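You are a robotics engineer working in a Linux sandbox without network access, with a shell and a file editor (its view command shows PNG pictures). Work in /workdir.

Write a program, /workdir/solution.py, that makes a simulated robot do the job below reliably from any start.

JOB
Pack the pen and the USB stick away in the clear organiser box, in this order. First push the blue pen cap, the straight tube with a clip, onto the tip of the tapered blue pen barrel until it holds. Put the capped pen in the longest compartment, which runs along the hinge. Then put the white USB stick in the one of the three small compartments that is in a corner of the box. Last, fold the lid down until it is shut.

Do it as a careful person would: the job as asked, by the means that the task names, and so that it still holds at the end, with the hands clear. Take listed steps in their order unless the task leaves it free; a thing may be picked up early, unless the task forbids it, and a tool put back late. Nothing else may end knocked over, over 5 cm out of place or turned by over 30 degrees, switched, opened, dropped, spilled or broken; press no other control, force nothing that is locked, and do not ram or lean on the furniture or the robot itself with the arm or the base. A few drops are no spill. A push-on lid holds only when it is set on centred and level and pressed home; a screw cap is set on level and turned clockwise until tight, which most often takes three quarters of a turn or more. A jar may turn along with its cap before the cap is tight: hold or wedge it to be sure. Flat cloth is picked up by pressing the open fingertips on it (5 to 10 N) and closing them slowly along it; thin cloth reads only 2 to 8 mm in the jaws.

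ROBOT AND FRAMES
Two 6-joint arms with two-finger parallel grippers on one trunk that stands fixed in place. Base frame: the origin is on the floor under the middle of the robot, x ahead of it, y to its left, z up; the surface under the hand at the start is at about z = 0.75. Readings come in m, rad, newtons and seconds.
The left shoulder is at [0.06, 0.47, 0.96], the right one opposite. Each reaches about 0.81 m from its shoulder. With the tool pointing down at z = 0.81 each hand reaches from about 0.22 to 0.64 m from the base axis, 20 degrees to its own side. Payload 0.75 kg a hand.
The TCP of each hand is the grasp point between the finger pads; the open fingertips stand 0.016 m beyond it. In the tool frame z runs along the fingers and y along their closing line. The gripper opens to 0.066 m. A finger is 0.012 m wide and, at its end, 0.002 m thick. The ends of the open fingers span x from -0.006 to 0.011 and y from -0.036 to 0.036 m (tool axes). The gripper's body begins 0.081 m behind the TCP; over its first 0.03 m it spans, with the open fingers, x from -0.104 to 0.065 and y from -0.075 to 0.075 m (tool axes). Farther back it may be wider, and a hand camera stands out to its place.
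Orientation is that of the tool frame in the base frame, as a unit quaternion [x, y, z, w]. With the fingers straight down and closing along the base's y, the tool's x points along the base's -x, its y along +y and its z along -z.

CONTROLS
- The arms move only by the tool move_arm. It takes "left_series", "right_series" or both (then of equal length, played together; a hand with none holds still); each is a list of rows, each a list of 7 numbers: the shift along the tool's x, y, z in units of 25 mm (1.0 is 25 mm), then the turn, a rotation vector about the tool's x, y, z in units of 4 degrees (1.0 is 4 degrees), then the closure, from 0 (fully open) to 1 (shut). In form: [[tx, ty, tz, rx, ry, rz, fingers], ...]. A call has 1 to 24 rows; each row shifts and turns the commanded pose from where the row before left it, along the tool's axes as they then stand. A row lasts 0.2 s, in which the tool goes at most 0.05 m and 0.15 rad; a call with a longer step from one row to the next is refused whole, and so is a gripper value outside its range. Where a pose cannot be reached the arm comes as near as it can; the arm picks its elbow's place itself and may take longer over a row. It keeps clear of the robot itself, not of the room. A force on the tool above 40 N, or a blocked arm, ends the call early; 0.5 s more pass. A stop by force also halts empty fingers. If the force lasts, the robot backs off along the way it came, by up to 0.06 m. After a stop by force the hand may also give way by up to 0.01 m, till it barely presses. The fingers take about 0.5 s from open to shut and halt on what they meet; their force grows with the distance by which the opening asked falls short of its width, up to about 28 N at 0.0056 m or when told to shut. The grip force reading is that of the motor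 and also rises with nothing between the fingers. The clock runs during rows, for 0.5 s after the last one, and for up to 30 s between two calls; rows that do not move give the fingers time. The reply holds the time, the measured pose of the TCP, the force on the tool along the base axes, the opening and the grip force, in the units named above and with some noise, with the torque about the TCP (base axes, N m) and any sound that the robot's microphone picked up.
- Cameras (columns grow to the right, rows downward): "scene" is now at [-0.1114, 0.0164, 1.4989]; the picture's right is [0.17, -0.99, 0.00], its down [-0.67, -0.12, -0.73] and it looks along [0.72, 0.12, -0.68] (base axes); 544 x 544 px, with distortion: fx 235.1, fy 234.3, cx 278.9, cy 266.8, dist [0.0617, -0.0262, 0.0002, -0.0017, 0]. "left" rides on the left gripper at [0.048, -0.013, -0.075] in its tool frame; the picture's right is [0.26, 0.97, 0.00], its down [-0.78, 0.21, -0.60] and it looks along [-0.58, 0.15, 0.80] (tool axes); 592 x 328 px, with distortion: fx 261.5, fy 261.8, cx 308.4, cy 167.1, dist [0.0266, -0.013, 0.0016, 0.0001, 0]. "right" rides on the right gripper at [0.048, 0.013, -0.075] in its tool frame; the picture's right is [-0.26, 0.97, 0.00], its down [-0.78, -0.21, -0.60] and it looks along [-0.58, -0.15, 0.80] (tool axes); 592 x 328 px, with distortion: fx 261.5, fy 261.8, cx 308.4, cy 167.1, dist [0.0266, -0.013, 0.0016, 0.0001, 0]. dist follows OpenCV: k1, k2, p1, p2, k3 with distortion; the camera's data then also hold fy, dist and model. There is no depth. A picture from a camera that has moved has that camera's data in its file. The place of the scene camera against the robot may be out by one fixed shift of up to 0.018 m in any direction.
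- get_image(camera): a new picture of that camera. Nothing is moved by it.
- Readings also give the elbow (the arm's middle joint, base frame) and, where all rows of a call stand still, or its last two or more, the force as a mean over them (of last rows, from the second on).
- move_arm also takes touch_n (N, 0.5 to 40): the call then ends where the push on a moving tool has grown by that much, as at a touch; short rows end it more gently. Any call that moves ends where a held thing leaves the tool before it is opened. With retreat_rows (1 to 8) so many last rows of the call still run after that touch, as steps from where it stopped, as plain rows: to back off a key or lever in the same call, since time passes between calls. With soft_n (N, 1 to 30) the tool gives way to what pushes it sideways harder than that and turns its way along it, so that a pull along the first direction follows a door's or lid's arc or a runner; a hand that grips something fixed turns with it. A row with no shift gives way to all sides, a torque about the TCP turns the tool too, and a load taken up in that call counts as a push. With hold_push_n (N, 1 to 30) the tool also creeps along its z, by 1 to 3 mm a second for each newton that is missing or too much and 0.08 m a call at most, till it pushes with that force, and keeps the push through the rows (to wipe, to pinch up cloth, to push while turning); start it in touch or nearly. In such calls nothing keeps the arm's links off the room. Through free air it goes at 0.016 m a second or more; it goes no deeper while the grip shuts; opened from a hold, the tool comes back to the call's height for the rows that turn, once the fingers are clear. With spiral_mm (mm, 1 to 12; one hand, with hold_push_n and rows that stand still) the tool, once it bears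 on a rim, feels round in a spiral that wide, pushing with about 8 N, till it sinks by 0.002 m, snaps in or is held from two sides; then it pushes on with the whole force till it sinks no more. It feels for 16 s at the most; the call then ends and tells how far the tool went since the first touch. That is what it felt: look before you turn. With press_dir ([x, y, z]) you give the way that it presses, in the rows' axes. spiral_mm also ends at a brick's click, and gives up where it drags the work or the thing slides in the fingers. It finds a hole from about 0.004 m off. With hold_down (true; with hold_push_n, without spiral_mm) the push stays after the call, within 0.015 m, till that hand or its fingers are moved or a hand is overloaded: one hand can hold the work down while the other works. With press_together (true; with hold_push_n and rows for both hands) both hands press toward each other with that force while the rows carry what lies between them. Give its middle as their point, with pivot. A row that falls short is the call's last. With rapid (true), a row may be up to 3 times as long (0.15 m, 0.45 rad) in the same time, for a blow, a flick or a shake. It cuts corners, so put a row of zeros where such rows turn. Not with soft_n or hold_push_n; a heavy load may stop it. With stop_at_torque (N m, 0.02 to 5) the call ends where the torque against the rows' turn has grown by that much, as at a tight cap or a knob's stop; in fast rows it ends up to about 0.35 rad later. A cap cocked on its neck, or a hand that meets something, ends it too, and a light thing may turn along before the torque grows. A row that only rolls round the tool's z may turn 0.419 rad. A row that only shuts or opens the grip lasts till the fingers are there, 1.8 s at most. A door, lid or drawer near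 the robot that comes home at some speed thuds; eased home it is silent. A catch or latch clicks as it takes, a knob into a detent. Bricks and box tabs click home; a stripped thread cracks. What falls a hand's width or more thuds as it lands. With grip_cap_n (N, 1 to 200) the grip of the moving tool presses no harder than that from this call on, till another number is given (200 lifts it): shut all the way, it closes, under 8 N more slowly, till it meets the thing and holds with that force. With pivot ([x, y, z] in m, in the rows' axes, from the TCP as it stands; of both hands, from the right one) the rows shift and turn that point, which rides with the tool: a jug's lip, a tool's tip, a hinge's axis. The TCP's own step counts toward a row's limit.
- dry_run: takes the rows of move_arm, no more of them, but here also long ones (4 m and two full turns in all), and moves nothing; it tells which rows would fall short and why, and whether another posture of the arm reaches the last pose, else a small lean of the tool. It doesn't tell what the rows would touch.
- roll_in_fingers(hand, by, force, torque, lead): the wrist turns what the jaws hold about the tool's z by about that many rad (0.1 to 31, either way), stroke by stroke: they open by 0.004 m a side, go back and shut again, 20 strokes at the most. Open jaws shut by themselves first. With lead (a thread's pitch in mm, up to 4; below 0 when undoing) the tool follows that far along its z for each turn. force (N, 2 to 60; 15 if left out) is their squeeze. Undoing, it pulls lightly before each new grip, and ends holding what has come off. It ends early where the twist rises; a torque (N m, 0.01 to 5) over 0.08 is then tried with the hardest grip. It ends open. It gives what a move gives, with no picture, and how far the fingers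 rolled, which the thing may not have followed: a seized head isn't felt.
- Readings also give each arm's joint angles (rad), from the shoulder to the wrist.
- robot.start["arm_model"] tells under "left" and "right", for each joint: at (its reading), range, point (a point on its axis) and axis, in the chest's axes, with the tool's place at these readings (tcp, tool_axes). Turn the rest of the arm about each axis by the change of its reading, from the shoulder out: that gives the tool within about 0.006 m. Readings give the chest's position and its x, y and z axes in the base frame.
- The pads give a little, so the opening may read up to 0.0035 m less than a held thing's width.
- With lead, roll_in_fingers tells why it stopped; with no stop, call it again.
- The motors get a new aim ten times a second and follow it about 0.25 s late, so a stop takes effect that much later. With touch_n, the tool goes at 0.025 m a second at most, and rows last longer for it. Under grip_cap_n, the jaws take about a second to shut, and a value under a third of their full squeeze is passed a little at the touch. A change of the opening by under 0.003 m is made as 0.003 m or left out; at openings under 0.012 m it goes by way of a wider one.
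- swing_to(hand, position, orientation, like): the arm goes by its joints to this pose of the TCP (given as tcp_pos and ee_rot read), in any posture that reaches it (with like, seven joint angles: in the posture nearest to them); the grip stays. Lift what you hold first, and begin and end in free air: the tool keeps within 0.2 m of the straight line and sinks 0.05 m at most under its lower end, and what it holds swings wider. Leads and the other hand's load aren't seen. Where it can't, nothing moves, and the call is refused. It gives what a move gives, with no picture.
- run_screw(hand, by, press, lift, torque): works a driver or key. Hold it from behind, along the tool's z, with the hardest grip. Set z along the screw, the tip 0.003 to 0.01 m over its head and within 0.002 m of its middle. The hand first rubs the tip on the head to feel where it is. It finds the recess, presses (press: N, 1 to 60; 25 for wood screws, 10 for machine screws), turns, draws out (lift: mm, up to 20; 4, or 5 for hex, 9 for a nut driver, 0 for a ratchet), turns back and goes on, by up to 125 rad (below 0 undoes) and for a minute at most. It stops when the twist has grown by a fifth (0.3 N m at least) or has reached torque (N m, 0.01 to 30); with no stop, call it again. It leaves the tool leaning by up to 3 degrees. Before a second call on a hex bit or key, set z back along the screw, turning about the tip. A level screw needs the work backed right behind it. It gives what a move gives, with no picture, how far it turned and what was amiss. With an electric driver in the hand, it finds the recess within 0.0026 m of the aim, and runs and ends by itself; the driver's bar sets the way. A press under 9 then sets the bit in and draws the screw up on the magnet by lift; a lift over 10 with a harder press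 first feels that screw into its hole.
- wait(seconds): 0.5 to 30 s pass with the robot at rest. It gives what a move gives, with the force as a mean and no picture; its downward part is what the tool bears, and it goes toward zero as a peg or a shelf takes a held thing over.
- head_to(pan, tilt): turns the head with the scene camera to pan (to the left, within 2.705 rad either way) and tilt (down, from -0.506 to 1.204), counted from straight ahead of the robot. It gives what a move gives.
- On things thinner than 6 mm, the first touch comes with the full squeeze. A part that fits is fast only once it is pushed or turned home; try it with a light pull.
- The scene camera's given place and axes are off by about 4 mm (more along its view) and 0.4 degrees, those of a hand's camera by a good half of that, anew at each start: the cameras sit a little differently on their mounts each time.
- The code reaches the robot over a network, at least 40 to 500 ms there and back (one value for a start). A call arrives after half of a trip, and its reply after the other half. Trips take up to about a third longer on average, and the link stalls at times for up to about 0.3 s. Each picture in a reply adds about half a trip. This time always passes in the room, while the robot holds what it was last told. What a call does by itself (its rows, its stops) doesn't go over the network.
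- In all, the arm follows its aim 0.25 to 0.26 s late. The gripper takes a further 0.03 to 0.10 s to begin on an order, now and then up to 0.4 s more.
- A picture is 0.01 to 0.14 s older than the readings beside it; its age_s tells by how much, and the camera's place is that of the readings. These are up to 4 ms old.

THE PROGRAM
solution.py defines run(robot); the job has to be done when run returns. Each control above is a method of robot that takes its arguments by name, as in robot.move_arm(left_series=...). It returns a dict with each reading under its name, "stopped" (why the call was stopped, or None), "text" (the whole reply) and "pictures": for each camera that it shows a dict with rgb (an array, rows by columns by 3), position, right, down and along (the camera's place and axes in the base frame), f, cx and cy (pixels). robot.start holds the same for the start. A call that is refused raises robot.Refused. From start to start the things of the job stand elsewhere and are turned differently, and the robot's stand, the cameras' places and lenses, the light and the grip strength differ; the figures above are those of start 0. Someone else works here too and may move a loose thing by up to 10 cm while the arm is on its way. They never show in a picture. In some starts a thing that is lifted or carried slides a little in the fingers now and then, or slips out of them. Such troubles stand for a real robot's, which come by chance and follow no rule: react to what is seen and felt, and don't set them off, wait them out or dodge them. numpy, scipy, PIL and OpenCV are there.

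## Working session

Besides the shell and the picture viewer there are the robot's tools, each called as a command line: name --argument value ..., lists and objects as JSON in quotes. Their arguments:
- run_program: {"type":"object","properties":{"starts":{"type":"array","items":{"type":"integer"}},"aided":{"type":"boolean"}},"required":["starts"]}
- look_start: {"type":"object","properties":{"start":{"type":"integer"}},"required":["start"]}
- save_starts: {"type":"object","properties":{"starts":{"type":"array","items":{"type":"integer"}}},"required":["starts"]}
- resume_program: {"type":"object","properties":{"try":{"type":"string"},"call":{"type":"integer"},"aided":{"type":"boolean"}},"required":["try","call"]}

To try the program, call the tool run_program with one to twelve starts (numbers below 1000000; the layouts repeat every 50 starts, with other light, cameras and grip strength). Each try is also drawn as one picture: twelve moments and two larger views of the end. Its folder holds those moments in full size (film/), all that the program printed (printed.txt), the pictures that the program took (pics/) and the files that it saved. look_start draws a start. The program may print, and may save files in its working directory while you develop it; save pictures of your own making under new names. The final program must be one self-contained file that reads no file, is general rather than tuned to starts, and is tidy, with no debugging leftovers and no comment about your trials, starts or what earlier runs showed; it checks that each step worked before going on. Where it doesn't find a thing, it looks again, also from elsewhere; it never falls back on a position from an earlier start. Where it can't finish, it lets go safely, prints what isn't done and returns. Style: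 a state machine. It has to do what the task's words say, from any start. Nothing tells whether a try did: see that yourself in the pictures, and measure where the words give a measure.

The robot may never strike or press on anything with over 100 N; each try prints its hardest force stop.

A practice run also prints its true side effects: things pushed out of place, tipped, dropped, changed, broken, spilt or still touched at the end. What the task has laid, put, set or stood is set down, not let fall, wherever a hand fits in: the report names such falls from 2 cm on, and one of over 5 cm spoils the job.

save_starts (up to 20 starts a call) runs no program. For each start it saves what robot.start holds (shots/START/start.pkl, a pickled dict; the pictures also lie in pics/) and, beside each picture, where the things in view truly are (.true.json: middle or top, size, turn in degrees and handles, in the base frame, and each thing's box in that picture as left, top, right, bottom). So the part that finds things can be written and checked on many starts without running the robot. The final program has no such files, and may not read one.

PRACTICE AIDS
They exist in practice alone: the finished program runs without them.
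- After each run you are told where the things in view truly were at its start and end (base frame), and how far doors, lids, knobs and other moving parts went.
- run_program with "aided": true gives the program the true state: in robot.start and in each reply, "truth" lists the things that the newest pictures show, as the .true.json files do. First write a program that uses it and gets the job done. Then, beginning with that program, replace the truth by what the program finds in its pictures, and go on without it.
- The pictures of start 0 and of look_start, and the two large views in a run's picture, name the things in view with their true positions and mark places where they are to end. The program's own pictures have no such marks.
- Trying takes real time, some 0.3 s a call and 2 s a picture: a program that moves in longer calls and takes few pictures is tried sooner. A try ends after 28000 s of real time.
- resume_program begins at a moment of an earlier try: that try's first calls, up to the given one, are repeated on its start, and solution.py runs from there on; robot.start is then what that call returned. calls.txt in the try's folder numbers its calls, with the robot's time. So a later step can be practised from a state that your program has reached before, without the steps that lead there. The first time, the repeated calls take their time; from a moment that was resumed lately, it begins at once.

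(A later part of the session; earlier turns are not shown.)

```bash
cd /workdir; cat src/a_base.py src/b_box.py
```

```text
"""Cap the pen, pack it and the USB stick in the organiser box, and shut the lid.

Lengths are in metres. A pose is a 4 x 4 matrix in the base frame. "As read" is what the motors
report; every other pose is corrected by a calibration made on the box at the start of the job.
"""
import contextlib
import enum
import itertools
import math

import cv2
import numpy as np
from scipy import ndimage
from scipy.optimize import least_squares
from scipy.spatial.transform import Rotation

TABLE = 0.75
UP = np.array([0.0, 0.0, 1.0])


class Setback(Exception):
    """A step did not work; the state machine decides how to go on."""


# ---------------------------------------------------------------- geometry

def turn(vector):
    return cv2.Rodrigues(np.asarray(vector, float))[0]


def turn_vector(matrix):
    return Rotation.from_matrix(matrix).as_rotvec()


def unit(vector):
    vector = np.asarray(vector, float)
    return vector / np.linalg.norm(vector, axis=-1, keepdims=True)


def spin(axis, degrees):
    return turn(np.eye(3)["xyz".index(axis)] * math.radians(degrees))


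def frame(position=(0, 0, 0), rotation=np.eye(3)):
    pose = np.eye(4)
    pose[:3, :3], pose[:3, 3] = rotation, position
    return pose


def flat_frame(x, y, yaw):
    return frame((x, y, TABLE), turn(UP * yaw))


def carry(pose, points):
    return np.asarray(points, float) @ pose[:3, :3].T + pose[:3, 3]


def shifted(pose, shift):
    return frame(pose[:3, 3] + shift, pose[:3, :3])


def gap(a, b):
    """Shift and turn, along the base axes, that take pose a to pose b."""
    return np.r_[b[:3, 3] - a[:3, 3], turn_vector(b[:3, :3] @ a[:3, :3].T)]


def bearing(direction):
    return math.degrees(math.atan2(direction[1], direction[0]))


def hand_pose(position, heading, roll=0.0, pitch=0.0):
    """Fingers down and tool x at the heading, then rolled about tool x and pitched about tool y."""
    return frame(position, spin("z", heading) @ spin("x", 180 + roll) @ spin("y", pitch))


def backed(hand, distance):
    return hand @ frame((0, 0, -distance))


def between(a, b, part):
    change = part * gap(a, b)
    return frame(a[:3, 3] + change[:3], turn(change[3:]) @ a[:3, :3])


def resampled(points, marks, at):
    """The rows of points, which stand at the marks, interpolated at other marks."""
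    return np.transpose([np.interp(at, marks, column) for column in np.transpose(points)])


class Chain:
    """The kinematics of one arm."""

    def __init__(self, model, chest):
        self.used = [j for j, (low, high) in enumerate(model["range"]) if high > low]
        self.zero = np.array(model["at"])[self.used]
        self.low, self.high = np.array(model["range"])[self.used].T
        self.axes = unit(np.array(model["axis"])[self.used])
        self.points = np.array(model["point"])[self.used] + chest
        axes = Rotation.from_matrix(np.transpose(model["tool_axes"])).as_matrix()
        self.tool = frame(np.add(model["tcp"], chest), axes)

    def links(self, q):
        moved = [np.eye(4)]
        for axis, point, angle in zip(self.axes, self.points, q - self.zero):
            rotation = turn(axis * angle)
            moved.append(moved[-1] @ frame(point - rotation @ point, rotation))
        return moved

    def pose(self, q):
        return self.links(q)[-1] @ self.tool

    def jacobian(self, q, point):
        links = self.links(q)
        axes = [link[:3, :3] @ axis for link, axis in zip(links, self.axes)]
        points = [carry(link, on_axis) for link, on_axis in zip(links, self.points)]
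        return np.vstack([np.cross(axes, point - points).T, np.transpose(axes)])

    def solve(self, goal, q):
        """The joint angles near q that give the pose, or None."""
        for _ in range(40):
            pose = self.pose(q)
            miss = gap(pose, goal)
            if np.abs(miss).max() < 1e-6:
                return q
            jac = self.jacobian(q, pose[:3, 3])
            step = np.linalg.solve(jac.T @ jac + 1e-6 * np.eye(6), jac.T @ miss)
            q = q + step * min(1.0, 0.3 / np.abs(step).max())
        return None


# ---------------------------------------------------------------- pictures

class View:
    """A picture with the pose of its camera (x right, y down, z along the view)."""

    def __init__(self, picture, arm=None):
        self.arm = arm
        self.rgb = np.asarray(picture["rgb"], np.float32)
        self.lens = np.array([[picture["f"], 0, picture["cx"]],
                              [0, picture.get("fy", picture["f"]), picture["cy"]], [0, 0, 1]])
        self.dist = np.array(picture.get("dist", np.zeros(5)), float)
        axes = np.transpose([picture["right"], picture["down"], picture["along"]])
        self.as_read = frame(picture["position"], Rotation.from_matrix(axes).as_matrix())
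        self.pose = self.as_read

    def pixels(self, local):
        depth = np.maximum(local[..., 2], 1e-3)
        x, y = local[..., 0] / depth, local[..., 1] / depth
        k1, k2, p1, p2, k3 = self.dist
        r2 = np.minimum(x * x + y * y, 2.5)
        scale = 1 + r2 * (k1 + r2 * (k2 + r2 * k3))
        plane = np.stack([x * scale + 2 * p1 * x * y + p2 * (r2 + 2 * x * x),
                          y * scale + 2 * p2 * x * y + p1 * (r2 + 2 * y * y)], -1)
        return plane * self.lens.diagonal()[:2] + self.lens[:2, 2]

    def project(self, points, pose=None):
        pose = self.pose if pose is None else pose
        return self.pixels((np.asarray(points) - pose[:3, 3]) @ pose[:3, :3])

    def ridges(self):
        """How much thin lines stand out brighter than their surroundings."""
        blue = cv2.GaussianBlur(self.rgb[..., 2], (0, 0), 0.7)
        ground = cv2.morphologyEx(blue, cv2.MORPH_OPEN, cv2.getStructuringElement(cv2.MORPH_ELLIPSE, (7, 7)))
        return np.minimum((blue - ground) / (ground + 0.5 * blue.mean()), 0.2)


def warmth(rgb):
    return (rgb[..., 0] - rgb[..., 2]) / (rgb[..., 0] + rgb[..., 2] + 20)


def sample(image, pixels, outside=0.0):
    return ndimage.map_coordinates(image, [pixels[..., 1], pixels[..., 0]], order=1, cval=outside)


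# ---------------------------------------------------------------- the box
# Its frame: origin on the table under its middle, x toward the hinge, y along the hinge.

BOX_HALF = np.array([0.098, 0.1705])
RIM = 0.054
HINGE = np.array([0.104, 0.0, 0.053])
FLOOR = 0.002
LID_LENGTH = 0.2
LID_DEPTH = 0.013
SHUT_HEIGHT = 0.064
FALLEN = 192  # the lid's angle, in degrees from shut, when it lies on the table behind the box
LONG_COMPARTMENT = np.array([[-0.001, -0.1675], [0.095, 0.0635]])
CORNER_COMPARTMENT = np.array([[-0.089, -0.167], [-0.003, -0.085]])


def lid_frame(box, angle):
    """Origin on the hinge, x out of the lid's outer face, z toward its free edge."""
    return box @ frame(HINGE, spin("y", angle - 90))


def box_lines():
    """Points on the box's bright lines, their directions, and how well each line marks a place."""
    straight = [((-0.095, -0.15), (-0.095, 0.15), 0.3), ((0.099, -0.15), (0.099, 0.15), 0.0),
                ((-0.07, 0.17), (0.08, 0.17), 0.3), ((-0.07, -0.17), (0.08, -0.17), 0.3),
                ((-0.0025, -0.16), (-0.0025, 0.06), 1.0), ((-0.08, 0.0656), (0.085, 0.0656), 1.0),
                ((-0.08, -0.0836), (-0.01, -0.0836), 1.0), ((-0.08, -0.0038), (-0.01, -0.0038), 1.0)]
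    rows = []
    for a, b, trust in straight:
        for point in np.linspace(a, b, round(math.dist(a, b) / 0.008)):
            rows.append([*point, RIM, *unit(np.subtract(b, a)), 0, trust])
    for x in (-0.0607, 0.0655):
        for y in (-0.135, 0.135):
            for angle in np.arange(12) * math.pi / 6:
                c, s = math.cos(angle), math.sin(angle)
                rows.append([x + 0.0136 * c, y + 0.0136 * s, 0.003, -s, c, 0, 1.0])
    rows = np.array(rows)
    return rows[:, :3], rows[:, 3:6], rows[:, 6]


BOX_POINTS, BOX_DIRECTIONS, BOX_TRUST = box_lines()


class BoxMatch:
    """The bright lines of a picture that lie within reach (pixels) of where the box's should be."""

    def __init__(self, view, box, reach):
        self.view = view
        pixels = view.project(carry(box, BOX_POINTS))
        along = unit(view.project(carry(box, BOX_POINTS + 1e-3 * BOX_DIRECTIONS)) - pixels)
        across = along[:, ::-1] * [-1, 1]
        steps = np.arange(-reach, reach + 0.01, 0.25)
        line, ridges = pixels[:, None] + steps[:, None] * across[:, None], view.ridges()
        strength = np.mean([sample(ridges, line + k * along[:, None]) for k in (-1, 0, 1)], 0)
        best = (strength * np.exp(-0.5 * (steps / reach) ** 2)).argmax(1)
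        found = (strength.max(1) > 0.035) & (best > 0) & (best < len(steps) - 1) & (BOX_TRUST > 0)
        self.points, self.weighted = BOX_POINTS[found], (across * BOX_TRUST[:, None])[found]
        self.pixels = (pixels + steps[best, None] * across)[found]

    def misses(self, box, camera):
        return ((self.view.project(carry(box, self.points), camera) - self.pixels) * self.weighted).sum(1)

    def support(self, box):
        """How many of the matched points agree with this pose of the box."""
        misses = self.misses(box, self.view.pose) / np.linalg.norm(self.weighted, axis=1)
        return int((np.abs(misses) < 0.8).sum())


def robust_fit(misses, start):
    return least_squares(misses, start, loss="soft_l1", f_scale=0.5, x_scale="jac", max_nfev=30).x


def find_box(view):
    """The box's x, y and yaw from a picture of the whole table, and how many points support it."""
    cell, half = 0.003, 66
    xs, ys = np.arange(0.1, 0.9, cell), np.arange(-0.55, 0.55, cell)
    grid = np.stack([*np.meshgrid(xs, ys, indexing="ij"), np.full((len(xs), len(ys)), TABLE + RIM)], -1)
    plan = sample(np.minimum(view.ridges(), 0.08), view.project(grid)).astype(np.float32)
    best = (-np.inf, None)
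    for yaw in np.radians(np.arange(-60, 61, 2)):
        cells = np.round(BOX_POINTS[BOX_POINTS[:, 2] == RIM] @ turn(UP * yaw).T / cell).astype(int) + half
        lines = np.zeros((2 * half + 1,) * 2, np.float32)
        lines[cells[:, 0], cells[:, 1]] = 1
        pattern = cv2.GaussianBlur(lines, (0, 0), 1.2) - cv2.GaussianBlur(lines, (0, 0), 5)
        _, score, _, (j, i) = cv2.minMaxLoc(cv2.matchTemplate(plan, pattern, cv2.TM_CCORR))
        if score > best[0]:
            best = (score, np.array([xs[i + half], ys[j + half], yaw]))
    return refit_box([view], best[1])


def refit_box(views, place, reaches=(3, 2)):
    for reach in reaches:
        matches, start = [BoxMatch(view, flat_frame(*place), reach) for view in views], place
        place = robust_fit(lambda p: np.concatenate(
            [*(match.misses(flat_frame(*p), match.view.pose) for match in matches), (p - start) * 10]), start)
    return place, sum(match.support(flat_frame(*place)) for match in matches)


def track_box(view, last):
    """The box's place and its support, and whether that is away from the last place."""
    near, anywhere = refit_box([view], last), find_box(view)
    place, support = anywhere if anywhere[1] > 1.2 * near[1] else near
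    return place, support, np.linalg.norm((place - last) / [0.003, 0.003, 0.05]) > 1


def aim_at_box(view, box, spread):
    """Correct a hand picture's camera pose, wrong by up to spread degrees, till the box fits."""
    ridges = cv2.GaussianBlur(np.minimum(view.ridges(), 0.12), (0, 0), 2.0)
    ridges -= cv2.GaussianBlur(ridges, (0, 0), 8.0)
    fine, coarse = np.arange(-spread, spread + 0.1, 0.75), np.arange(-spread, spread + 0.1, 2.0)
    turns = np.radians(np.stack(np.meshgrid(fine, fine, coarse), -1).reshape(-1, 3))
    turns = Rotation.from_rotvec(turns).as_matrix()
    local = carry(np.linalg.inv(view.pose) @ box, BOX_POINTS)
    scores = np.concatenate([sample(ridges, view.pixels(local @ part)).sum(1) for part in np.array_split(turns, 8)])
    start = view.pose @ frame(rotation=turns[scores.argmax()])
    change = np.zeros(6)
    view.pose = start
    for reach in (7, 5, 3):
        match = BoxMatch(view, box, reach)
        change = robust_fit(lambda c: np.r_[match.misses(box, start @ frame(c[:3], turn(c[3:]))), c * 30], change)
        view.pose = start @ frame(change[:3], turn(change[3:]))
    return match


def lid_angle(view, box):
    """The angle of the lid, standing or fallen back; None if it doesn't show as open.

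    At that angle its outline parts bare table from table seen through the lid.
    """
    rows = [[y, z, np.sign(y), 0] for y in (-0.17, 0.17) for z in np.arange(0.06, 0.19, 0.008)]
    rows = np.array(rows + [[y, LID_LENGTH, 0, 1] for y in np.arange(-0.15, 0.151, 0.01)])
    angles = [*range(70, 106), FALLEN]
    outside, inside = (view.project([carry(lid_frame(box, angle), np.insert(rows[:, :2] + way * rows[:, 2:], 0, 0.005, 1))
                                     for angle in angles]) for way in (0.008, -0.006))
    rgb = cv2.GaussianBlur(view.rgb, (0, 0), 0.8)
    warmer, darker = (sample(image, outside) - sample(image, inside) for image in (warmth(rgb), -rgb[..., 2]))
    shares = ((warmer > 0.04) & (darker > 0)).mean(1)
    standing = ndimage.gaussian_filter1d(shares[:-1], 1.5)
    print("DBG lid", angles[standing.argmax()], round(standing.max(), 2), round(shares[-1], 2))
    if standing.max() > 0.4:
        return angles[standing.argmax()]
    return FALLEN if shares[-1] > 0.2 else None


def block(pose, low, high):
    return np.linalg.inv(pose @ frame(np.add(low, high) / 2)), np.subtract(high, low) / 2


class Room:
    """The box, its lid and the robot's stand, as blocks to keep clear of."""

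    WALLS = [(-0.098, -0.17, -0.092, 0.17), (0.096, -0.17, 0.101, 0.17), (-0.098, -0.1715, 0.1, -0.167),
             (-0.098, 0.167, 0.1, 0.1715), (-0.0035, -0.17, -0.001, 0.066), (-0.095, 0.0645, 0.1, 0.0667),
             (-0.095, -0.085, -0.002, -0.0825), (-0.095, -0.005, -0.002, -0.0027)]
    # The upright lid topples at a touch, so its face, side rims and latch edge are padded.
    LID_GUARD = [(0.0, -0.17, 0.17, 0.0, 0.2), (-0.01, -0.18, -0.155, 0.0, 0.2), (-0.01, 0.155, 0.18, 0.0, 0.2),
                 (-0.02, -0.18, 0.18, 0.185, 0.222)]

    def __init__(self, place, lid):
        self.place, self.box, self.lid = place, flat_frame(*place), lid
        hinged = lid_frame(self.box, lid)
        stand = block(np.eye(4), (-0.4, -0.7, 0.0), (0.165, 0.7, 0.83))
        walls = [block(self.box, (x0, y0, 0), (x1, y1, RIM + 0.001)) for x0, y0, x1, y1 in self.WALLS]
        guard = [block(hinged, (x, y0, z0), (0.05, y1, z1)) for x, y0, y1, z0, z1 in self.LID_GUARD]
        self.inverses, self.halves = map(np.array, zip(stand, *walls, *guard))
        self.hulls = [stand, block(self.box, (*-BOX_HALF, 0), (*BOX_HALF, RIM)),
                      block(hinged, (0, -BOX_HALF[1], 0), (LID_DEPTH, BOX_HALF[1], LID_LENGTH))]

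    def clearance(self, points):
        local = points @ self.inverses[:, :3, :3].swapaxes(1, 2) + self.inverses[:, None, :3, 3]
        beyond = np.abs(local) - self.halves[:, None]
        return (np.linalg.norm(np.maximum(beyond, 0), axis=-1) + np.minimum(beyond.max(-1), 0)).min()

    def hides(self, eye, points):
        """Which of the points lie in or behind the box, the lid or the stand."""
        hidden = np.zeros(points.shape[:-1], bool)
        for inverse, half in self.hulls:
            start = carry(inverse, eye)
            ray = carry(inverse, points) - start + 1e-9
            a, b = (-half - 0.006 - start) / ray, (half + 0.006 - start) / ray
            hidden |= np.maximum(np.minimum(a, b).max(-1), 0) < np.minimum(np.maximum(a, b).min(-1), 1)
        return hidden
```

```bash
cd /workdir; cat src/c_pieces.py src/d_rig.py
```

```text
# ---------------------------------------------------------------- the loose pieces
# A piece's frame: origin in its middle, x toward its head (the cap's mouth, the barrel's tip,
# the stick's plug, the pen's barrel), z up as it lies.

WOOD = np.array([130.0, 105.0, 80.0])


def blueness(rgb):
    return np.clip(((rgb[..., 2] - rgb[..., :2].max(-1)) / (rgb[..., 2] + 12) - 0.08) / 0.36, 0, 1)


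def coolness(rgb):
    """A laxer test for blue, for pieces that are only a few pixels wide."""
    return np.clip(0.45 + 3 * (rgb[..., 2] - rgb[..., 0]) / (rgb[..., 2] + rgb[..., 0] + 10), 0, 1)


def whiteness(rgb):
    return np.clip(np.minimum(rgb[..., 1:].min(-1) - 0.6 * rgb[..., 0], rgb[..., 1] - 80) / 50, 0, 1)


class Piece:
    """A kind of loose thing. Profiles list x and half width, in mm, of its coloured parts and its metal head."""

    def __init__(self, name, length, height, grip_at, profile, metal=()):
        self.name, self.length, self.height, self.grip_at = name, length, height, grip_at
        self.profile, self.metal = np.array(profile) / 1000, np.array(metal).reshape(-1, 2) / 1000
        self.span = self.profile[[0, -1], 0]
        self.width = 2 * np.interp(grip_at, *self.profile.T)
        self.girth = 2 * np.interp(np.linspace(*self.span), *self.profile.T).mean()
        self.is_round = self.width < 1.2 * height

    def body(self):
        """Points on the piece's surface, for keeping it clear of other things."""
        return np.array([[x, y * self.width / 2, z * self.height / 2] for x in np.linspace(-0.5, 0.5, 12) * self.length
                         for y, z in ((1, 0), (-1, 0), (0, 1), (0, -1))])

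    def core(self, pose):
        """The ends of the line that runs inside the coloured part."""
        return carry(pose, np.outer(self.span + [0.007, -0.007], (1, 0, 0)))

    def outline(self, eye):
        """Points on a round piece's edge as seen from the eye, their outward directions, and which are metal."""
        near, along = unit(eye * [0, 1, 1]), np.array([1.0, 0, 0])
        side = np.cross(near, along)
        rows = [[*(x * along + radius * (math.sin(a) * side + math.cos(a) * near)), *way * along, False]
                for (x, radius), way in zip(self.profile[[0, -1]], (-1, 1)) for a in np.linspace(-0.8, 0.8, 6)]
        for profile in (self.profile, self.metal):
            rows += [[*(x * along + way * np.interp(x, *profile.T) * side), *way * side, profile is self.metal]
                     for x in np.arange(profile[0, 0] + 0.001, profile[-1, 0], 0.0015) for way in (-1, 1)]
        rows = np.array(rows)
        return rows[:, :3], rows[:, 3:6], rows[:, 6] > 0


CAP = Piece("pen cap", 0.062, 0.0136, -0.004, [(-20.8, 5.8), (-16, 6.3), (-10, 6.6), (27.2, 6.6)],
            metal=[(27.2, 6.8), (30.5, 6.8)])
BARREL = Piece("pen barrel", 0.076, 0.012, -0.004,
               [(-33.5, 3.3), (-26, 4.7), (-18, 5.4), (-10, 5.8), (2, 5.8), (11.6, 5.6), (11.8, 4.4), (20.8, 4.2)],
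               metal=[(21, 4.1), (25, 3.7), (30, 2.5), (35, 1.0), (36.5, 0.6)])
PEN = Piece("capped pen", 0.112, 0.0136, -0.008,
            [(-45.8, 5.8), (-35, 6.6), (2.2, 6.6), (6.1, 5.6), (28, 5.8), (44, 4.7), (51.5, 3.3)])
STICK = Piece("USB stick", 0.061, 0.011, -0.003,
              [(-30.5, 4), (-28, 8.5), (-24, 11.3), (-19, 12), (9, 12), (14, 11.3), (18, 8.5), (20.5, 4)])
CAP_IN_PEN = frame((-0.025, 0, 0))
BARREL_IN_PEN = frame((0.018, 0, 0), spin("z", 180))


def balanced(view, points):
    """The picture with its light evened out, so that the bare table at the points has its usual colour."""
    pixels = view.project(points)
    colours = np.stack([sample(view.rgb[..., c], pixels) for c in range(3)], -1)
    wooden = colours[colours[:, 0] > 1.1 * colours[:, 2] + 4]
    return view.rgb * (WOOD / np.median(wooden, 0) if len(wooden) > 20 else 1)


def table_grid(low, high, cell):
    xs, ys = np.arange(low[0], high[0], cell), np.arange(low[1], high[1], cell)
    return np.stack([*np.meshgrid(xs, ys, indexing="ij"), np.full((len(xs), len(ys)), TABLE + 0.007)], -1)


class Patch:
    """A patch of a piece's colour on the table."""

    def __init__(self, points, cell):
        self.axis = np.linalg.eigh(np.cov(points.T))[1][:, -1]
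        low, high = np.percentile((points - points.mean(0)) @ self.axis, [0.3, 99.7])
        self.centre = points.mean(0) + self.axis * (low + high) / 2
        self.length = high - low + cell
        self.girth = len(points) * cell ** 2 / self.length

    def misfit(self, piece):
        """Under 1 where the patch has the size of the piece."""
        return math.hypot((self.length - np.ptp(piece.span)) / 0.006, (self.girth / piece.girth - 1) / 0.2)


def find_patches(view, piece, low, high, room):
    """The patches of the piece's colour between two corners on the table.

    The box is pale and bluish itself: in it, only a hand's camera tells the pieces apart.
    """
    cell = 0.0006 if view.arm else 0.0015
    grid = table_grid(low, high, cell)
    rgb, pixels = cv2.GaussianBlur(balanced(view, grid[::8, ::8].reshape(-1, 3)), (0, 0), 0.6), view.project(grid)
    tint = whiteness if not piece.is_round else blueness if view.arm else coolness
    mask = sample(tint(rgb), pixels) > 0.45
    if tint is not blueness:
        red = sample(rgb[..., 0], pixels)
        ground = ndimage.grey_opening(red, (round(0.03 / cell),) * 2)
        stands_out = (red > 1.25 * ground) & (view.arm is not None)
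        mask[mask] = stands_out[mask] | ~room.hides(view.pose[:3, 3], grid[mask])
    operation, radius = (cv2.MORPH_CLOSE, 0.0035) if piece.is_round else (cv2.MORPH_OPEN, 0.0075)
    disc = cv2.getStructuringElement(cv2.MORPH_ELLIPSE, (round(radius / cell) * 2 + 1,) * 2)
    labels, _ = ndimage.label(cv2.morphologyEx(mask.astype(np.uint8), operation, disc))
    patches = []
    for label, part in enumerate(ndimage.find_objects(labels), 1):
        points = grid[part][labels[part] == label]
        if 0.3 < len(points) * cell ** 2 / (np.ptp(piece.span) * piece.girth) < 3:
            patches.append(Patch(points, cell))
    return patches


def lying_pose(view, piece, patch):
    """The piece's pose. Of the patch's two ends, one has more bare metal beyond it than the other."""
    stubs = piece.length / 2 + piece.span * [1, -1]
    beyond = patch.length / 2 + np.linspace(stubs.min() + 0.002, stubs.max() - 0.001, 8)
    rgb = balanced(view, table_grid(patch.centre - 0.06, patch.centre + 0.06, 0.004).reshape(-1, 3))
    wood = [np.mean([sample(warmth(rgb), view.project(patch.centre + way * beyond[:, None] * patch.axis + side))
                     for side in np.outer([-0.001, 0, 0.001], np.cross(UP, patch.axis))]) for way in (1, -1)]
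    head = patch.axis * (1 if (wood[0] < wood[1]) == (stubs[1] > stubs[0]) else -1)
    middle = patch.centre - head * piece.span.mean()
    return frame((*middle[:2], TABLE + piece.height / 2), spin("z", bearing(head)))


class OutlineMatch:
    """The edges in a picture that lie within reach (pixels) of the outline of a round piece at this pose.

    With search, the outline is first slid by up to that many pixels to where it fits the blue best,
    leaving out the line (two points) along which another blue piece lies.
    """

    def __init__(self, view, piece, pose, reach, search=0, other=None):
        self.view = view
        rgb = cv2.GaussianBlur(view.rgb, (0, 0), 0.6)
        points, outward, metal = piece.outline(carry(np.linalg.inv(pose), view.pose[:3, 3]))
        pixels = view.project(carry(pose, points))
        along = unit(view.project(carry(pose, points + [0.001, 0, 0])) - pixels)
        across = along[:, ::-1] * [-1, 1]
        across *= np.sign(((view.project(carry(pose, points + 0.001 * outward)) - pixels) * across).sum(1))[:, None]
        sides = outward[:, 0] == 0
        normals = np.where(sides[:, None], across, along * outward[:, :1])
        if search:
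            blue = blueness(rgb)
            if other is not None:
                cv2.line(blue, *view.project(other).round().astype(int).tolist(), 0.0, 52)
            shifts = np.mgrid[-search:search + 1:2, -search:search + 1:2].reshape(2, -1).T
            inner, outer = (sample(blue, (pixels + way * normals)[~metal] + shifts[:, None], np.nan) for way in (-2.5, 2.5))
            fits = np.nansum((inner - outer) * np.where(sides, 1, 2)[~metal], 1)
            pixels = pixels + shifts[(fits * np.exp(-(shifts ** 2).sum(1) / (2 * search) ** 2)).argmax()]
        steps = np.arange(-reach - 2, reach + 2.01, 0.25)
        colours = np.stack([sample(rgb[..., c], pixels + steps[:, None, None] * normals, np.nan) for c in range(3)], -1)
        ground = colours[-4:].mean(0)
        unlike = np.linalg.norm(colours - ground, axis=-1) / (0.3 * np.linalg.norm(ground, axis=-1) + 10)
        inside = np.where(metal, np.minimum(unlike, 1), blueness(colours))
        strength = np.nan_to_num(-ndimage.gaussian_filter1d(inside, 4, axis=0, order=1, mode="nearest"))
        best = (strength * np.exp(-0.3 * (steps[:, None] / reach) ** 2)).argmax(0)
        found = (strength.max(0) > 0.025) & (np.abs(steps[best]) < reach) & np.isfinite(inside).all(0)
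        self.points, self.normals, self.sides = points[found], normals[found], sides[found]
        self.pixels = (pixels + steps[best, None] * normals)[found]

    def misses(self, pose, swell):
        """In pixels. Swell is how much wider blur makes the piece look."""
        return ((self.view.project(carry(pose, self.points)) - self.pixels) * self.normals).sum(1) + swell * self.sides


class PairFit:
    """How two arms hold their pieces, fitted to a picture from each hand; both pictures show both pieces.

    offset is the shift from where the second arm has its hand to where the first sees it.
    """

    PAIRS = list(itertools.product(range(2), repeat=2))  # who holds the piece, and who sees it
    DOUBT = np.r_[[0.004, 0.0006, 0.002, 0.09, 0.012] * 2, [0.004] * 3, [1.5] * 4]

    def __init__(self, views, offset=(0, 0, 0)):
        self.views, self.matches = views, {}
        start = x = np.r_[np.zeros(10), offset, np.zeros(4)]
        for reach, own, across in ((6, 30, None), (6, 0, 40), (5, 0, 0), (3, 0, 0)):
            for holder, seer in self.PAIRS:
                search = own if holder == seer else across
                if search is not None:
                    other = None if holder == seer else views[seer].arm.held.core(self.pose(x, seer, seer))
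                    self.matches[holder, seer] = OutlineMatch(views[seer], views[holder].arm.held,
                                                              self.pose(x, holder, seer), reach, search, other)
            x = robust_fit(lambda x: 0.5 * np.concatenate([*self.misses(x).values(), (x - start) / self.DOUBT]), x)
        self.grips, self.offset = [self.grip(x, 0), self.grip(x, 1)], x[10:13]
        self.supports = {pair: int((np.abs(misses) < 1.2).sum()) for pair, misses in self.misses(x).items()}
        self.second_in_first = np.linalg.inv(self.pose(x, 0, 0)) @ self.pose(x, 1, 0)
        self.x = x

    def grip(self, x, holder):
        change, pads = x[5 * holder:][:5], frame((0, 0, TIP - 0.006))
        return pads @ frame(change[:3], turn([0, *change[3:]])) @ np.linalg.inv(pads) @ self.views[holder].arm.grip

    def pose(self, x, holder, seer):
        return shifted(self.views[holder].hand @ self.grip(x, holder), x[10:13] * (holder - seer))

    def misses(self, x):
        return {pair: match.misses(self.pose(x, *pair), x[13 + self.PAIRS.index(pair)])
                for pair, match in self.matches.items()}

# ---------------------------------------------------------------- the robot

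FULL_OPENING = 0.066
TIP = 0.016
FINGER_CORNERS = np.array([[0.008, -0.0335, TIP], [0.008, 0.0335, TIP]])
# How far the aim must lead each joint against weight and friction, in rad, and in rad per metre of the weight's lever.
SAG_BY_LEVER = np.array([0, 52, 20, 78, 39, 0]) * 1e-3
FRICTION = np.array([2.8, 4.6, 7, 2.4, 3.8, 3.7]) * 1e-3
FRICTION_BY_LEVER = np.array([0, 32, 0, 0, 0, 0]) * 1e-3
STIFFNESS = np.array([200, 300, 300, 100, 100, 50])  # N m per rad
# Likely size of an arm's errors: joint offsets, shift of its base, shift and turn of its camera.
ARM_DOUBT = np.r_[[0.012] * 3, [0.05] * 3, [0.004] * 3, [0.002] * 3, [0.004] * 3]
SCENE_DOUBT = np.r_[[0.012] * 3, [0.007] * 3]


def hand_body():
    """Points on the edges of the gripper's rail, camera, bracket and wrist."""
    parts = [((-0.024, -0.075, -0.1), (0.022, 0.075, -0.074)), ((0.022, -0.035, -0.1), (0.067, 0.035, -0.07)),
             ((-0.122, -0.028, -0.15), (-0.024, 0.028, -0.085)), ((-0.04, -0.035, -0.23), (0.035, 0.035, -0.1))]
    return np.vstack([np.linspace(a, b, 2 + int(math.dist(a, b) / 0.012)) for part in parts
                      for a, b in itertools.combinations(itertools.product(*zip(*part)), 2)
                      if np.count_nonzero(np.subtract(a, b)) == 1])


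BODY = hand_body()
FINGER = np.array([[x * min(0.006 + 0.38 * up, 0.028), y * min(0.002 + 0.48 * up, 0.028), TIP - up]
                   for up in np.arange(0, 0.09, 0.003) for x, y in ((-1, 0), (1, 0), (-1, 1), (0, 1), (1, 1))])


def hand_points(opening, piece=None, grip=None):
    """Points on the hand, and on what it holds, in the tool frame."""
    finger = FINGER + [0, opening / 2, 0]
    return np.vstack([finger, finger * [1, -1, 1], BODY, *([carry(grip, piece.body())] if piece else [])])


class Arm:
    """What is known of one arm: its readings, its calibration and the aim its motors were given."""

    def __init__(self, name, start):
        self.name, self.side = name, 1 if name == "left" else -1
        self.chain = Chain(start["arm_model"][name], start["chest position"])
        self.mount = np.linalg.inv(self.chain.tool) @ View(start["pictures"][name]).as_read
        self.error = np.zeros(len(ARM_DOUBT))
        self.closure, self.load = 0.0, np.zeros(6)
        self.held = self.grip = None
        self.read(start)
        self.aim, self.aim_known = self.q, False

    def read(self, reply):
        turned = Rotation.from_quat(reply[self.name + "_ee_rot"]).as_matrix()
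        angles = np.array(reply[self.name + "_joint angles"])[self.chain.used]
        exact = self.chain.solve(frame(reply[self.name + "_tcp_pos"], turned), angles)
        self.q = exact if exact is not None and np.abs(exact - angles).max() < 0.01 else angles
        self.opening = reply[self.name + "_opening"]
        self.squeeze = reply[self.name + "_grip_force"]
        self.force = np.array(reply[self.name + "_ft_force"])

    @property
    def pose(self):
        return self.pose_at(self.q, self.error)

    @property
    def points(self):
        return hand_points(self.opening, self.held, self.grip)

    def still_holds(self):
        if self.held and not -0.005 < self.opening - self.held.width < 0.005:
            self.held = None
        return self.held is not None

    def check_hold(self):
        piece = self.held
        if not self.still_holds():
            raise Setback(f"the {piece.name} is not in the fingers")

    def pose_at(self, q, error):
        return shifted(self.chain.pose(q + error[:6]), error[6:9])

    def mount_with(self, error):
        return shifted(self.mount, error[9:12]) @ frame(rotation=turn(error[12:]))

    def joints_for(self, pose, near=None):
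        """The joint readings at which the hand truly has this pose, or None."""
        reach = pose[:3, 3] - self.error[6:9] - 0.2 * pose[:3, 2] - self.chain.points[1]
        if np.linalg.norm(reach) > 0.601:
            return None
        if near is None:
            waist = self.chain.zero[0] + self.chain.axes[0, 2] * math.radians(
                bearing(reach) - bearing(self.chain.tool[:3, 3] - self.chain.points[0]))
            seed = np.array([waist, 0.3, 1.6, 0.0, 1.2, 0.0])
            seed[5] = self.chain.axes[5] @ self.chain.tool[:3, 2] * turn_vector(
                self.chain.pose(seed)[:3, :3].T @ pose[:3, :3])[2]
        else:
            seed = near + self.error[:6]
        q = self.chain.solve(shifted(pose, -self.error[6:9]), seed)
        if q is None:
            return None
        if near is None and q[4] < 0:
            q = q * [1, 1, 1, 1, -1, 1] + [0, 0, 0, math.pi, 0, math.pi]
        q = q - self.error[:6]
        if near is None:
            q = (q + math.pi) % math.tau - math.pi
        margin = 0.1 if near is None else 0.02
        in_range = np.all(q > self.chain.low + margin) and np.all(q < self.chain.high - margin)
        return q if in_range and q[2] > 0.3 and q[4] > 0.2 else None

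    def path_through(self, poses, near=None):
        """The joint readings for each of the poses in turn, or None."""
        path = []
        for pose in poses:
            near = self.joints_for(pose, near)
            if near is None:
                return None
            path.append(near)
        return path

    def aim_for(self, q, way=0):
        """The aim that brings the joints to rest at q when they turn that way (-1, 0 or 1 each)."""
        lever = self.chain.jacobian(q, backed(self.chain.pose(q), 0.1)[:3, 3])[2]
        return q + self.load + SAG_BY_LEVER * lever + way * (FRICTION + FRICTION_BY_LEVER * np.abs(lever))

    def aims(self, path):
        """The motors' present aim, then those that take the joints along the path."""
        aims, anchor, way = [self.aim], self.q, np.zeros(6)
        for q in path:
            moves = np.abs(q - anchor) > 0.002
            way, anchor = np.where(moves, np.sign(q - anchor), way), np.where(moves, q, anchor)
            aims.append(self.aim_for(q, way))
        return aims

    def rows(self, aims):
        steps = [np.linalg.inv(a) @ b for a, b in itertools.pairwise(map(self.chain.pose, aims))]
        return [[*(step[:3, 3] / 0.025).tolist(), *(np.degrees(turn_vector(step[:3, :3])) / 4).tolist(), self.closure]
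                for step in steps]

    def row_counts(self, path, shift, angle):
        """How many rows of that size each step of the path takes."""
        return [rows_for(a, b, shift, angle) + 1e-6 for a, b in itertools.pairwise(map(self.chain.pose, path))]


class Rig:
    """Moves the arms by their true poses and takes pictures with true camera poses."""

    def __init__(self, robot):
        self.robot = robot
        self.left, self.right = self.arms = [Arm(name, robot.start) for name in ("left", "right")]
        self.scene_error = np.zeros(6)
        self.sounds = []

    def take(self, reply):
        for arm in self.arms:
            arm.read(reply)
        return self.listen(reply)["stopped"]

    def listen(self, reply):
        self.sounds += [line for line in reply["text"].splitlines() if line.startswith("heard")]
        return reply

    def heard(self, sound):
        return any(sound in line for line in self.sounds)

    def play(self, paths):
        """Take the arms along paths of joint readings that are of equal length."""
        aims = {arm: arm.aims(path) for arm, path in paths.items()}
        marks = np.cumsum([0, *np.ceil(np.max([arm.row_counts(aims[arm], 0.04, 0.13) for arm in aims], 0))])
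        for first in range(0, int(marks[-1]), 24):
            parts = {arm: resampled(aims[arm], marks, np.arange(first, min(first + 24, marks[-1]) + 1)) for arm in aims}
            try:
                stopped = self.take(self.robot.move_arm(**{arm.name + "_series": arm.rows(parts[arm]) for arm in parts}))
            except self.robot.Refused as refusal:
                raise Setback(f"a move was refused: {refusal}") from None
            for arm, part in parts.items():
                arm.aim, arm.aim_known = (arm.q, False) if stopped else (part[-1], arm.aim_known)
            if stopped:
                raise Setback(f"a move was stopped: {stopped}")

    def renew_aim(self, arm):
        """Give the motors an absolute aim, from which the rows count again. Only in free air."""
        q = arm.aim_for(arm.q)
        pose = arm.chain.pose(q)
        try:
            self.take(self.robot.swing_to(hand=arm.name, position=pose[:3, 3].tolist(),
                                          orientation=Rotation.from_matrix(pose[:3, :3]).as_quat().tolist()))
        except self.robot.Refused:
            return
        arm.aim, arm.aim_known = q, True

    def travel(self, routes):
        """Go through free air along routes of joint readings."""
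        for arm in routes:
            if not arm.aim_known:
                self.renew_aim(arm)
        marks = {arm: np.cumsum([0, *arm.row_counts(route, 0.025, 0.1)]) for arm, route in routes.items()}
        parts = np.linspace(0, 1, math.ceil(max(mark[-1] for mark in marks.values())) + 1)[1:]
        self.play({arm: resampled(route, marks[arm], parts * marks[arm][-1]) for arm, route in routes.items()})

    def line(self, goals, step=0.02, within=None):
        """Go straight; with within, go on correcting till the hands are that near their goals."""
        count = math.ceil(max(1, *(rows_for(arm.pose, pose, step) for arm, pose in goals.items())))
        parts = np.linspace(0, 1, count + 1)[1:]
        paths = {arm: arm.path_through([between(arm.pose, pose, part) for part in parts], arm.q)
                 for arm, pose in goals.items()}
        if None in paths.values():
            raise Setback("a straight move is out of reach")
        self.play(paths)
        for _ in range(3 if within else 0):
            off = [arm for arm, pose in goals.items() if rows_for(arm.pose, pose, within, 12 * within) > 1]
            if not off:
                break
            self.play({arm: paths[arm][-1:] for arm in off})

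    def press(self, goals, point, forces):
        """Hold the hands at their goals and have each push with its force at the point."""
        paths = {arm: arm.path_through([pose] * 2, arm.q) for arm, pose in goals.items()}
        if None in paths.values():
            raise Setback("the place to press is out of reach")
        try:
            for arm in goals:
                arm.load = arm.chain.jacobian(arm.q, point)[:3].T @ forces[arm] / STIFFNESS
            self.play(paths)
        finally:
            for arm in goals:
                arm.load = np.zeros(6)

    def fingers(self, arm, opening):
        """Set the opening while the arm's aim stays as it is."""
        arm.closure = float(np.clip(1 - opening / FULL_OPENING, 0, 1))
        self.take(self.robot.move_arm(**{arm.name + "_series": [[0] * 6 + [arm.closure]] * 2}))

    def look(self, arm=None):
        """A picture from the arm's hand camera, or else from the scene camera."""
        name = arm.name if arm else "scene"
        view = View(self.listen(self.robot.get_image(camera=name))["pictures"][name], arm)
        if arm:
            exact = arm.chain.solve(view.as_read @ np.linalg.inv(arm.mount), arm.q)
            view.q = arm.q if exact is None else exact
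            view.hand = arm.pose_at(view.q, arm.error)
        view.pose = camera_pose(view, arm.error if arm else self.scene_error)
        return view

    def calibrate(self, views, place):
        """Fit the errors of both arms and of the scene camera, and the box's place, to the pictures."""
        size = len(ARM_DOUBT)
        doubt = np.r_[ARM_DOUBT, ARM_DOUBT, SCENE_DOUBT]
        corners = {arm: [finger_corners(view) for view in views if view.arm is arm] for arm in self.arms}

        def split(x):
            return {self.left: x[:size], self.right: x[size:2 * size], None: x[2 * size:-3]}

        def misses(x):
            errors, box = split(x), flat_frame(*x[-3:])
            parts = [0.5 * match.misses(box, camera_pose(match.view, errors[match.view.arm])) for match in matches]
            for match in {match.view.arm: match for match in matches if match.view.arm}.values():
                arm = match.view.arm
                seen = np.median(corners[arm], 0)
                parts.append((match.view.project(FINGER_CORNERS, arm.mount_with(errors[arm])) - seen).ravel())
            return np.concatenate([*parts, 0.5 * x[:-3] / doubt])

        x = np.r_[self.left.error, self.right.error, self.scene_error, place]
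        for reach in (3, 2):
            matches = [BoxMatch(view, flat_frame(*x[-3:]), reach) for view in views]
            x = robust_fit(misses, x)
            for view in views:
                view.pose = camera_pose(view, split(x)[view.arm])
        self.left.error, self.right.error, self.scene_error = split(x).values()
        return x[-3:], [match.support(flat_frame(*x[-3:])) for match in matches]


def rows_for(a, b, shift, angle=0.1):
    change = gap(a, b)
    return max(np.linalg.norm(change[:3]) / shift, np.linalg.norm(change[3:]) / angle)


def camera_pose(view, error):
    if view.arm:
        return view.arm.pose_at(view.q, error) @ view.arm.mount_with(error)
    return frame(view.as_read[:3, 3] + error[:3], turn(error[3:]) @ view.as_read[:3, :3])


def finger_corners(view):
    """The pixels of the outer corners of the open fingertips, which tie the camera to the fingers."""
    arm, found = view.arm, []
    bright = cv2.GaussianBlur(view.rgb.max(2), (0, 0), 0.6)
    for corner, pixel in zip(FINGER_CORNERS, view.project(FINGER_CORNERS, arm.mount)):
        near_finger = corner[1] * arm.side < 0
        outward = (0.8 * arm.side, -0.6) if near_finger else (-0.05 * arm.side, -1)
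        x, y = pixel.astype(int) - 20
        patch = cv2.resize(bright[y:y + 41, x:x + 41], None, fx=4, fy=4, interpolation=cv2.INTER_CUBIC)
        labels, _ = ndimage.label(patch < np.percentile(patch, [5, 60]).mean())
        finger = np.argwhere(labels == np.bincount(labels[labels > 0]).argmax())[:, ::-1]
        reach = finger @ outward
        found.append((finger[reach > reach.max() - 1.5].mean(0) + 0.5) / 4 - 0.5 + (x, y))
    return found
```

```bash
cd /workdir; cat src/e_plan.py src/e_zcap.py
```

```text
# ---------------------------------------------------------------- choosing poses and routes

PLAY = 0.014  # how much wider than a piece the fingers are opened to take it
LET_GO = 0.005  # and to let go of it in a compartment
STRADDLE = 0.056  # the opening that takes the lid's edge loosely between the fingers


def parked(arm):
    """Joint readings that keep the hand high at its own side; the wrist's roll stays as it is."""
    return np.r_[arm.joints_for(hand_pose((0.27, 0.3 * arm.side, 1.05), 180))[:5], arm.q[5]]


def route(room, arm, end):
    """Joint readings from where the arm is to the end, bent toward the parked pose as far as needed."""
    parts = np.linspace(0, 1, 41)[:, None]
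    straight = arm.q + parts * (end - arm.q)
    bend = np.minimum(1, 1.3 * np.sin(math.pi * parts)) * (parked(arm) - straight) * [1, 1, 1, 1, 1, 0]
    points, best = arm.points, None
    for share in (0, 0.1, 0.2, 0.35, 0.6, 1):
        path = straight + share * bend
        clouds = [carry(arm.pose_at(q, arm.error), points) for q in path]
        rooms = np.array([(room.clearance(cloud), cloud[:, 2].min() - TABLE - 0.012) for cloud in clouds])
        margin = (rooms.min(0) - np.minimum(np.minimum(rooms[0], rooms[-1]) - 0.002, 0.018)).min()
        if best is None or margin > best[0]:
            best = (margin, path)
        if margin >= 0:
            break
    return best[1]


def first_feasible(room, arm, options, points, least):
    """Of (cost, poses) options, the cheapest whose poses are in reach and have that much clearance."""
    for cost, poses in sorted(options, key=lambda option: option[0]):
        if all(room.clearance(carry(pose, points)) >= least for pose in poses) and arm.path_through(poses):
            return poses
    return None


def aimed(arm, hand, target, direction, distance):
    """The hand, shifted till its camera has the target at that direction and distance."""
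    return shifted(hand, target - carry(hand @ arm.mount, unit(direction) * distance))


def plan_look(room, arm, target, distance=0.2):
    """A pose from which the hand's camera looks down on the target between the open fingers."""
    options, now = [], bearing(arm.pose[:3, 0])
    for heading, roll, pitch, far in itertools.product(range(0, 360, 20), range(-39, 40, 13), (-7, 8, 23, 38, 53), (0, 0.05)):
        hand = aimed(arm, hand_pose((0, 0, 0), heading, roll, pitch), target, (0, -0.235, 1), distance + far)
        eye = carry(hand, arm.mount[:3, 3])
        slant = math.degrees(math.acos(unit(eye - target)[2]))
        if slant < 32:
            hidden = room.hides(eye, target + np.array([[0.03, 0, 0], [-0.03, 0, 0], [0, 0.03, 0], [0, -0.03, 0]])).sum()
            options.append((slant + 10 * hidden + 200 * far + abs((heading - now + 180) % 360 - 180) / 30, [hand]))
    poses = first_feasible(room, arm, options, hand_points(FULL_OPENING), 0.015)
    return None if poses is None else poses[0]


def plan_take(room, arm, piece, lying, turns):
    """The hand's poses above a lying piece and on it, with tool x at one of the turns from its head."""
    options, spot = [], carry(lying, (piece.grip_at, 0, 0))
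    points = hand_points(piece.width + PLAY)
    for turned, roll, pitch in itertools.product(turns, (0, -7, 7), range(-30, 31, 10)):
        hand = hand_pose(spot, bearing(lying[:3, 0]) + turned, roll, pitch)
        hand = backed(hand, (TABLE + 0.0003 - carry(hand, points)[:, 2].min()) / -hand[2, 2])
        above = hand @ frame((max(0.0, piece.length / 2 - 0.022), 0, -0.065))
        tight = max(0.0, 0.012 - room.clearance(carry(hand, points)))
        if room.clearance(carry(above, hand_points(FULL_OPENING))) > 0.004:
            options.append((2 * abs(roll) + abs(pitch) + 0.3 * pitch + 3000 * tight, [above, backed(hand, 0.025), hand]))
    return first_feasible(room, arm, options, points, 0.0)


def lowered(hand, points, height):
    return shifted(hand, UP * (height - carry(hand, points)[:, 2].min()))


def plan_stow(room, arm, piece, grip, compartment, start):
    """The cost, and the hand's poses from above the rim down to where it lets go in the compartment."""
    points, options = hand_points(piece.width + LET_GO, piece, grip), []
    low, high = compartment
    if piece.is_round:
        turns = itertools.product((90, -90), (0, -6, 6), (-32, -28, -24, -20, 20, 24, 28, 32))
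        places = list(itertools.product(np.arange(low[0] + 0.051, high[0] - 0.015, 0.003),
                                        np.linspace(low[1] + 0.075, high[1] - 0.075, 3)))
    else:
        turns = itertools.product((90, -90), range(-20, 21, 5), (0, -5, 5))
        places = compartment.mean(0) + list(itertools.product((-0.003, 0, 0.003), (-0.004, 0, 0.004)))
    for heading, tilt, roll in turns:
        lying = room.box @ frame(rotation=spin("z", heading) @ spin("y", tilt) @ spin("x", roll))
        centred = lowered(lying @ np.linalg.inv(grip), points, TABLE + FLOOR)
        swing = np.linalg.norm(gap(start, centred)[3:])
        for place, height in itertools.product(places, (0.003, 0.0055, 0.008)):
            hand = shifted(centred, room.box[:3, :3] @ [*place, height])
            above = backed(hand, (RIM + 0.015) / -hand[2, 2])
            stretch = max(math.dist(backed(pose, 0.2)[:3, 3], arm.chain.points[1]) for pose in (hand, above))
            fall = (hand @ grip)[2, 3] - TABLE - FLOOR - piece.height / 2
            if stretch < 0.6 and fall < 0.015 and hand[2, 2] < -0.7:
                tight = max(0.0, 0.009 - room.clearance(carry(hand, points)))
                cost = 4000 * tight + 1000 * fall + 0.5 * abs(tilt) + 0.1 * abs(roll) + 2 * swing
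                options.append((cost + 300 * max(0.0, stretch - 0.57), [above, between(above, hand, 0.5), hand]))
    poses = first_feasible(room, arm, options, points, -0.001)
    return None if poses is None else (next(cost for cost, option in options if option is poses), poses)


def plan_raise(room, arm):
    """Poses that put one open finger under the fallen lid's side edge, lead the lid upright, and come away.

    Nearer to the hinge than the lid's middle, the finger would lift the light box instead.
    """
    for forward, way in itertools.product((0.55, 0.8, 1.05, 1.3), (1, -1)):
        along, poses = room.box[:3, :3] @ unit((forward, -arm.side, -0.65 - 0.2 * forward)), []
        for angle in np.linspace(FALLEN, 80, 73):
            radius, depth = (np.interp(angle, (98, 125), ends) for ends in ((0.15, 0.105), (0.029, 0.021)))
            lid = lid_frame(room.box, angle)
            across = way * arm.side * unit(np.cross(lid[:3, 2], along))
            edge = carry(lid, (LID_DEPTH, BOX_HALF[1] * arm.side, radius))
            hand = frame(edge, np.transpose([np.cross(across, along), across, along]))
            poses.append(hand @ frame((0, -way * FULL_OPENING / 2, depth - TIP)))
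        first, last = poses[0] @ frame((0, way * 0.002, 0)), poses[-1] @ frame((0, way * 0.008, 0))
        poses = [backed(first, 0.07), first, *poses, last, backed(last, 0.07)]
        if arm.path_through(poses):
            return poses
    return None


def plan_fold(room, arm):
    """Poses that straddle the lid's free edge beside the latch, lead it down on the lower finger, and slip out."""
    angles = np.linspace(room.lid, 5.5, 28)
    for steep, y, way in itertools.product((30, 37, 45), (0.1, 0.125), (1, -1)):
        poses = []
        for angle in angles:
            lean, depth = (np.interp(angle, (5.5, 86), ends) for ends in ((54, steep), (0.018, 0.042)))
            tip = carry(lid_frame(room.box, angle), (-0.007, y * arm.side, LID_LENGTH - depth))
            hand = hand_pose(tip, bearing(room.box[:3, 0]) + 90 * way, -way * lean)
            poses.append(hand @ frame((0, way * STRADDLE / 2, -TIP)))
        poses = [backed(poses[0], 0.07), *poses, shifted(poses[-1], -0.04 * room.box[:3, 0])]
        if arm.path_through(poses):
            return poses
    return None


def plan_press(room, arm):
    """Poses that bring the shut fingertips down onto the shut lid, near its free edge and beside the latch."""
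    options = [(abs(turned) / 10 + abs(roll), [backed(hand, TIP + 0.05), backed(hand, TIP)])
               for turned, roll in itertools.product(range(-180, 180, 30), (0, -15, 15))
               for hand in [hand_pose(carry(room.box, (-0.065, 0.035 - 0.08 * (arm.side < 0), SHUT_HEIGHT)),
                                      bearing(arm.pose[:3, 0]) + turned, roll)]]
    return first_feasible(room, arm, options, BODY, 0.01)


# ---------------------------------------------------------------- capping the pen

class Capping:
    """The left hand holds the cap still, mouth forward; the right hand brings the barrel to it.

    The hands lean apart at right angles, so each one's camera shows what the other's can't.
    A depth is how far the barrel's tip is past the cap's mouth.
    """

    CAP_ROLL, BARREL_ROLL = -28, -64
    SEATED = 0.026
    ABREAST = (0.024, 0.026)  # depth and distance aside at which both cameras see both pieces

    def __init__(self, rig, room):
        self.rig, (self.left, self.right) = rig, rig.arms
        self.offset = np.zeros(3)
        stages = [(0.0, 0.06), self.ABREAST, (-0.015, 0.026), (-0.015,), (self.SEATED + 0.01,)]
        for z, x, y in itertools.product(np.arange(0.82, 0.9, 0.015), (0.28, 0.265, 0.3), (0.04, 0.0)):
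            self.cap = frame((x - CAP.length / 2, y, z), spin("x", self.CAP_ROLL))
            hands = [self.cap_hand()], [self.barrel_hand(self.cap_hand(), *stage) for stage in stages]
            if all(first_feasible(room, arm, [(0, poses)], arm.points, 0.012) for arm, poses in zip(rig.arms, hands)):
                print("DBG mouth", x, y, z)
                return
        raise Setback("there is no room to join the pen")

    def cap_hand(self):
        return self.cap @ np.linalg.inv(self.left.grip)

    def barrel_hand(self, cap_hand, depth, aside=0.0):
        barrel = frame(((CAP.length + BARREL.length) / 2 - depth, 0, 0),
                       spin("z", 180) @ spin("x", self.CAP_ROLL + self.BARREL_ROLL))
        barrel = shifted(barrel, aside * unit(barrel[:3, 2] - UP))
        return shifted(cap_hand @ self.left.grip @ barrel @ np.linalg.inv(self.right.grip), -self.offset)

    @staticmethod
    def tip(barrel_in_cap):
        """The depth of the barrel's tip, and how far it is off the cap's axis."""
        x, y, z = carry(barrel_in_cap, (BARREL.length / 2, 0, 0))
        return CAP.length / 2 - x, math.hypot(y, z)

    def tip_as_read(self):
        barrel = shifted(self.right.pose @ self.right.grip, self.offset)
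        return self.tip(np.linalg.inv(self.left.pose @ self.left.grip) @ barrel)

    def bring(self, depth, aside=0.0, **how):
        self.rig.line({self.right: self.barrel_hand(self.left.pose, depth, aside)}, **how)
        print("DBG bring", depth, aside, np.round(self.tip_as_read(), 4))
        for arm in self.rig.arms:
            arm.check_hold()

    def fit(self):
        fit = PairFit([self.rig.look(arm) for arm in self.rig.arms], self.offset)
        print("DBG fit", (fit.x[:13] * 1000).round(1), list(fit.supports.values()), np.round(self.tip(fit.second_in_first), 4))
        return fit

    def measure(self):
        """Learn how the pieces sit in the fingers; if that moves the hands much, look once more."""
        for _ in range(3):
            self.rig.line({self.left: self.cap_hand()}, step=0.01, within=0.003)
            self.bring(*self.ABREAST, step=0.01, within=0.003)
            fit = self.fit()
            if min(fit.supports.values()) < 15:
                raise Setback("the pieces can't be made out in the fingers")
            change = max(np.abs(carry(grip - arm.grip, arm.held.body())).max()
                         for arm, grip in zip(self.rig.arms, fit.grips))
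            (self.left.grip, self.right.grip), self.offset = fit.grips, fit.offset
            if change < 0.003:
                return

    def enter(self):
        self.bring(-0.013, self.ABREAST[1], step=0.01)
        self.bring(-0.013, step=0.01)
        self.bring(-0.004, step=0.003, within=0.0015)
        self.bring(0.003, step=0.002, within=0.002)
        self.bring(0.014, step=0.002)
        depth, off_axis = self.tip(self.fit().second_in_first)
        if depth < 0.004 or off_axis > 0.005:
            raise Setback("the tip missed the cap's mouth")

    def press_home(self):
        rig, left, right = self.rig, self.left, self.right
        rig.sounds.clear()
        self.bring(self.SEATED - 0.002, step=0.002)
        still = left.pose
        mouth, axis = carry(still @ left.grip, (CAP.length / 2, 0, 0)), (still @ left.grip)[:3, 0]
        for force in range(6, 27, 2):
            depth = self.tip_as_read()[0]
            if rig.heard("snap") or depth > self.SEATED + 0.01:
                break
            rig.press({left: still, right: self.barrel_hand(still, depth)}, mouth, {left: force * axis, right: -force * axis})
            print("DBG press", force, np.round(self.tip_as_read(), 4), left.force, right.force)
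        rig.press({left: left.pose, right: right.pose}, mouth, {left: axis, right: -axis})
        if not rig.heard("snap") or rig.heard("pop"):
            raise Setback("the cap did not snap on")

    def withdraw(self):
        axis = (self.left.pose @ self.left.grip)[:3, 0]
        self.rig.line({self.right: shifted(self.right.pose, (self.tip_as_read()[0] + 0.015) * axis)}, step=0.005)
```

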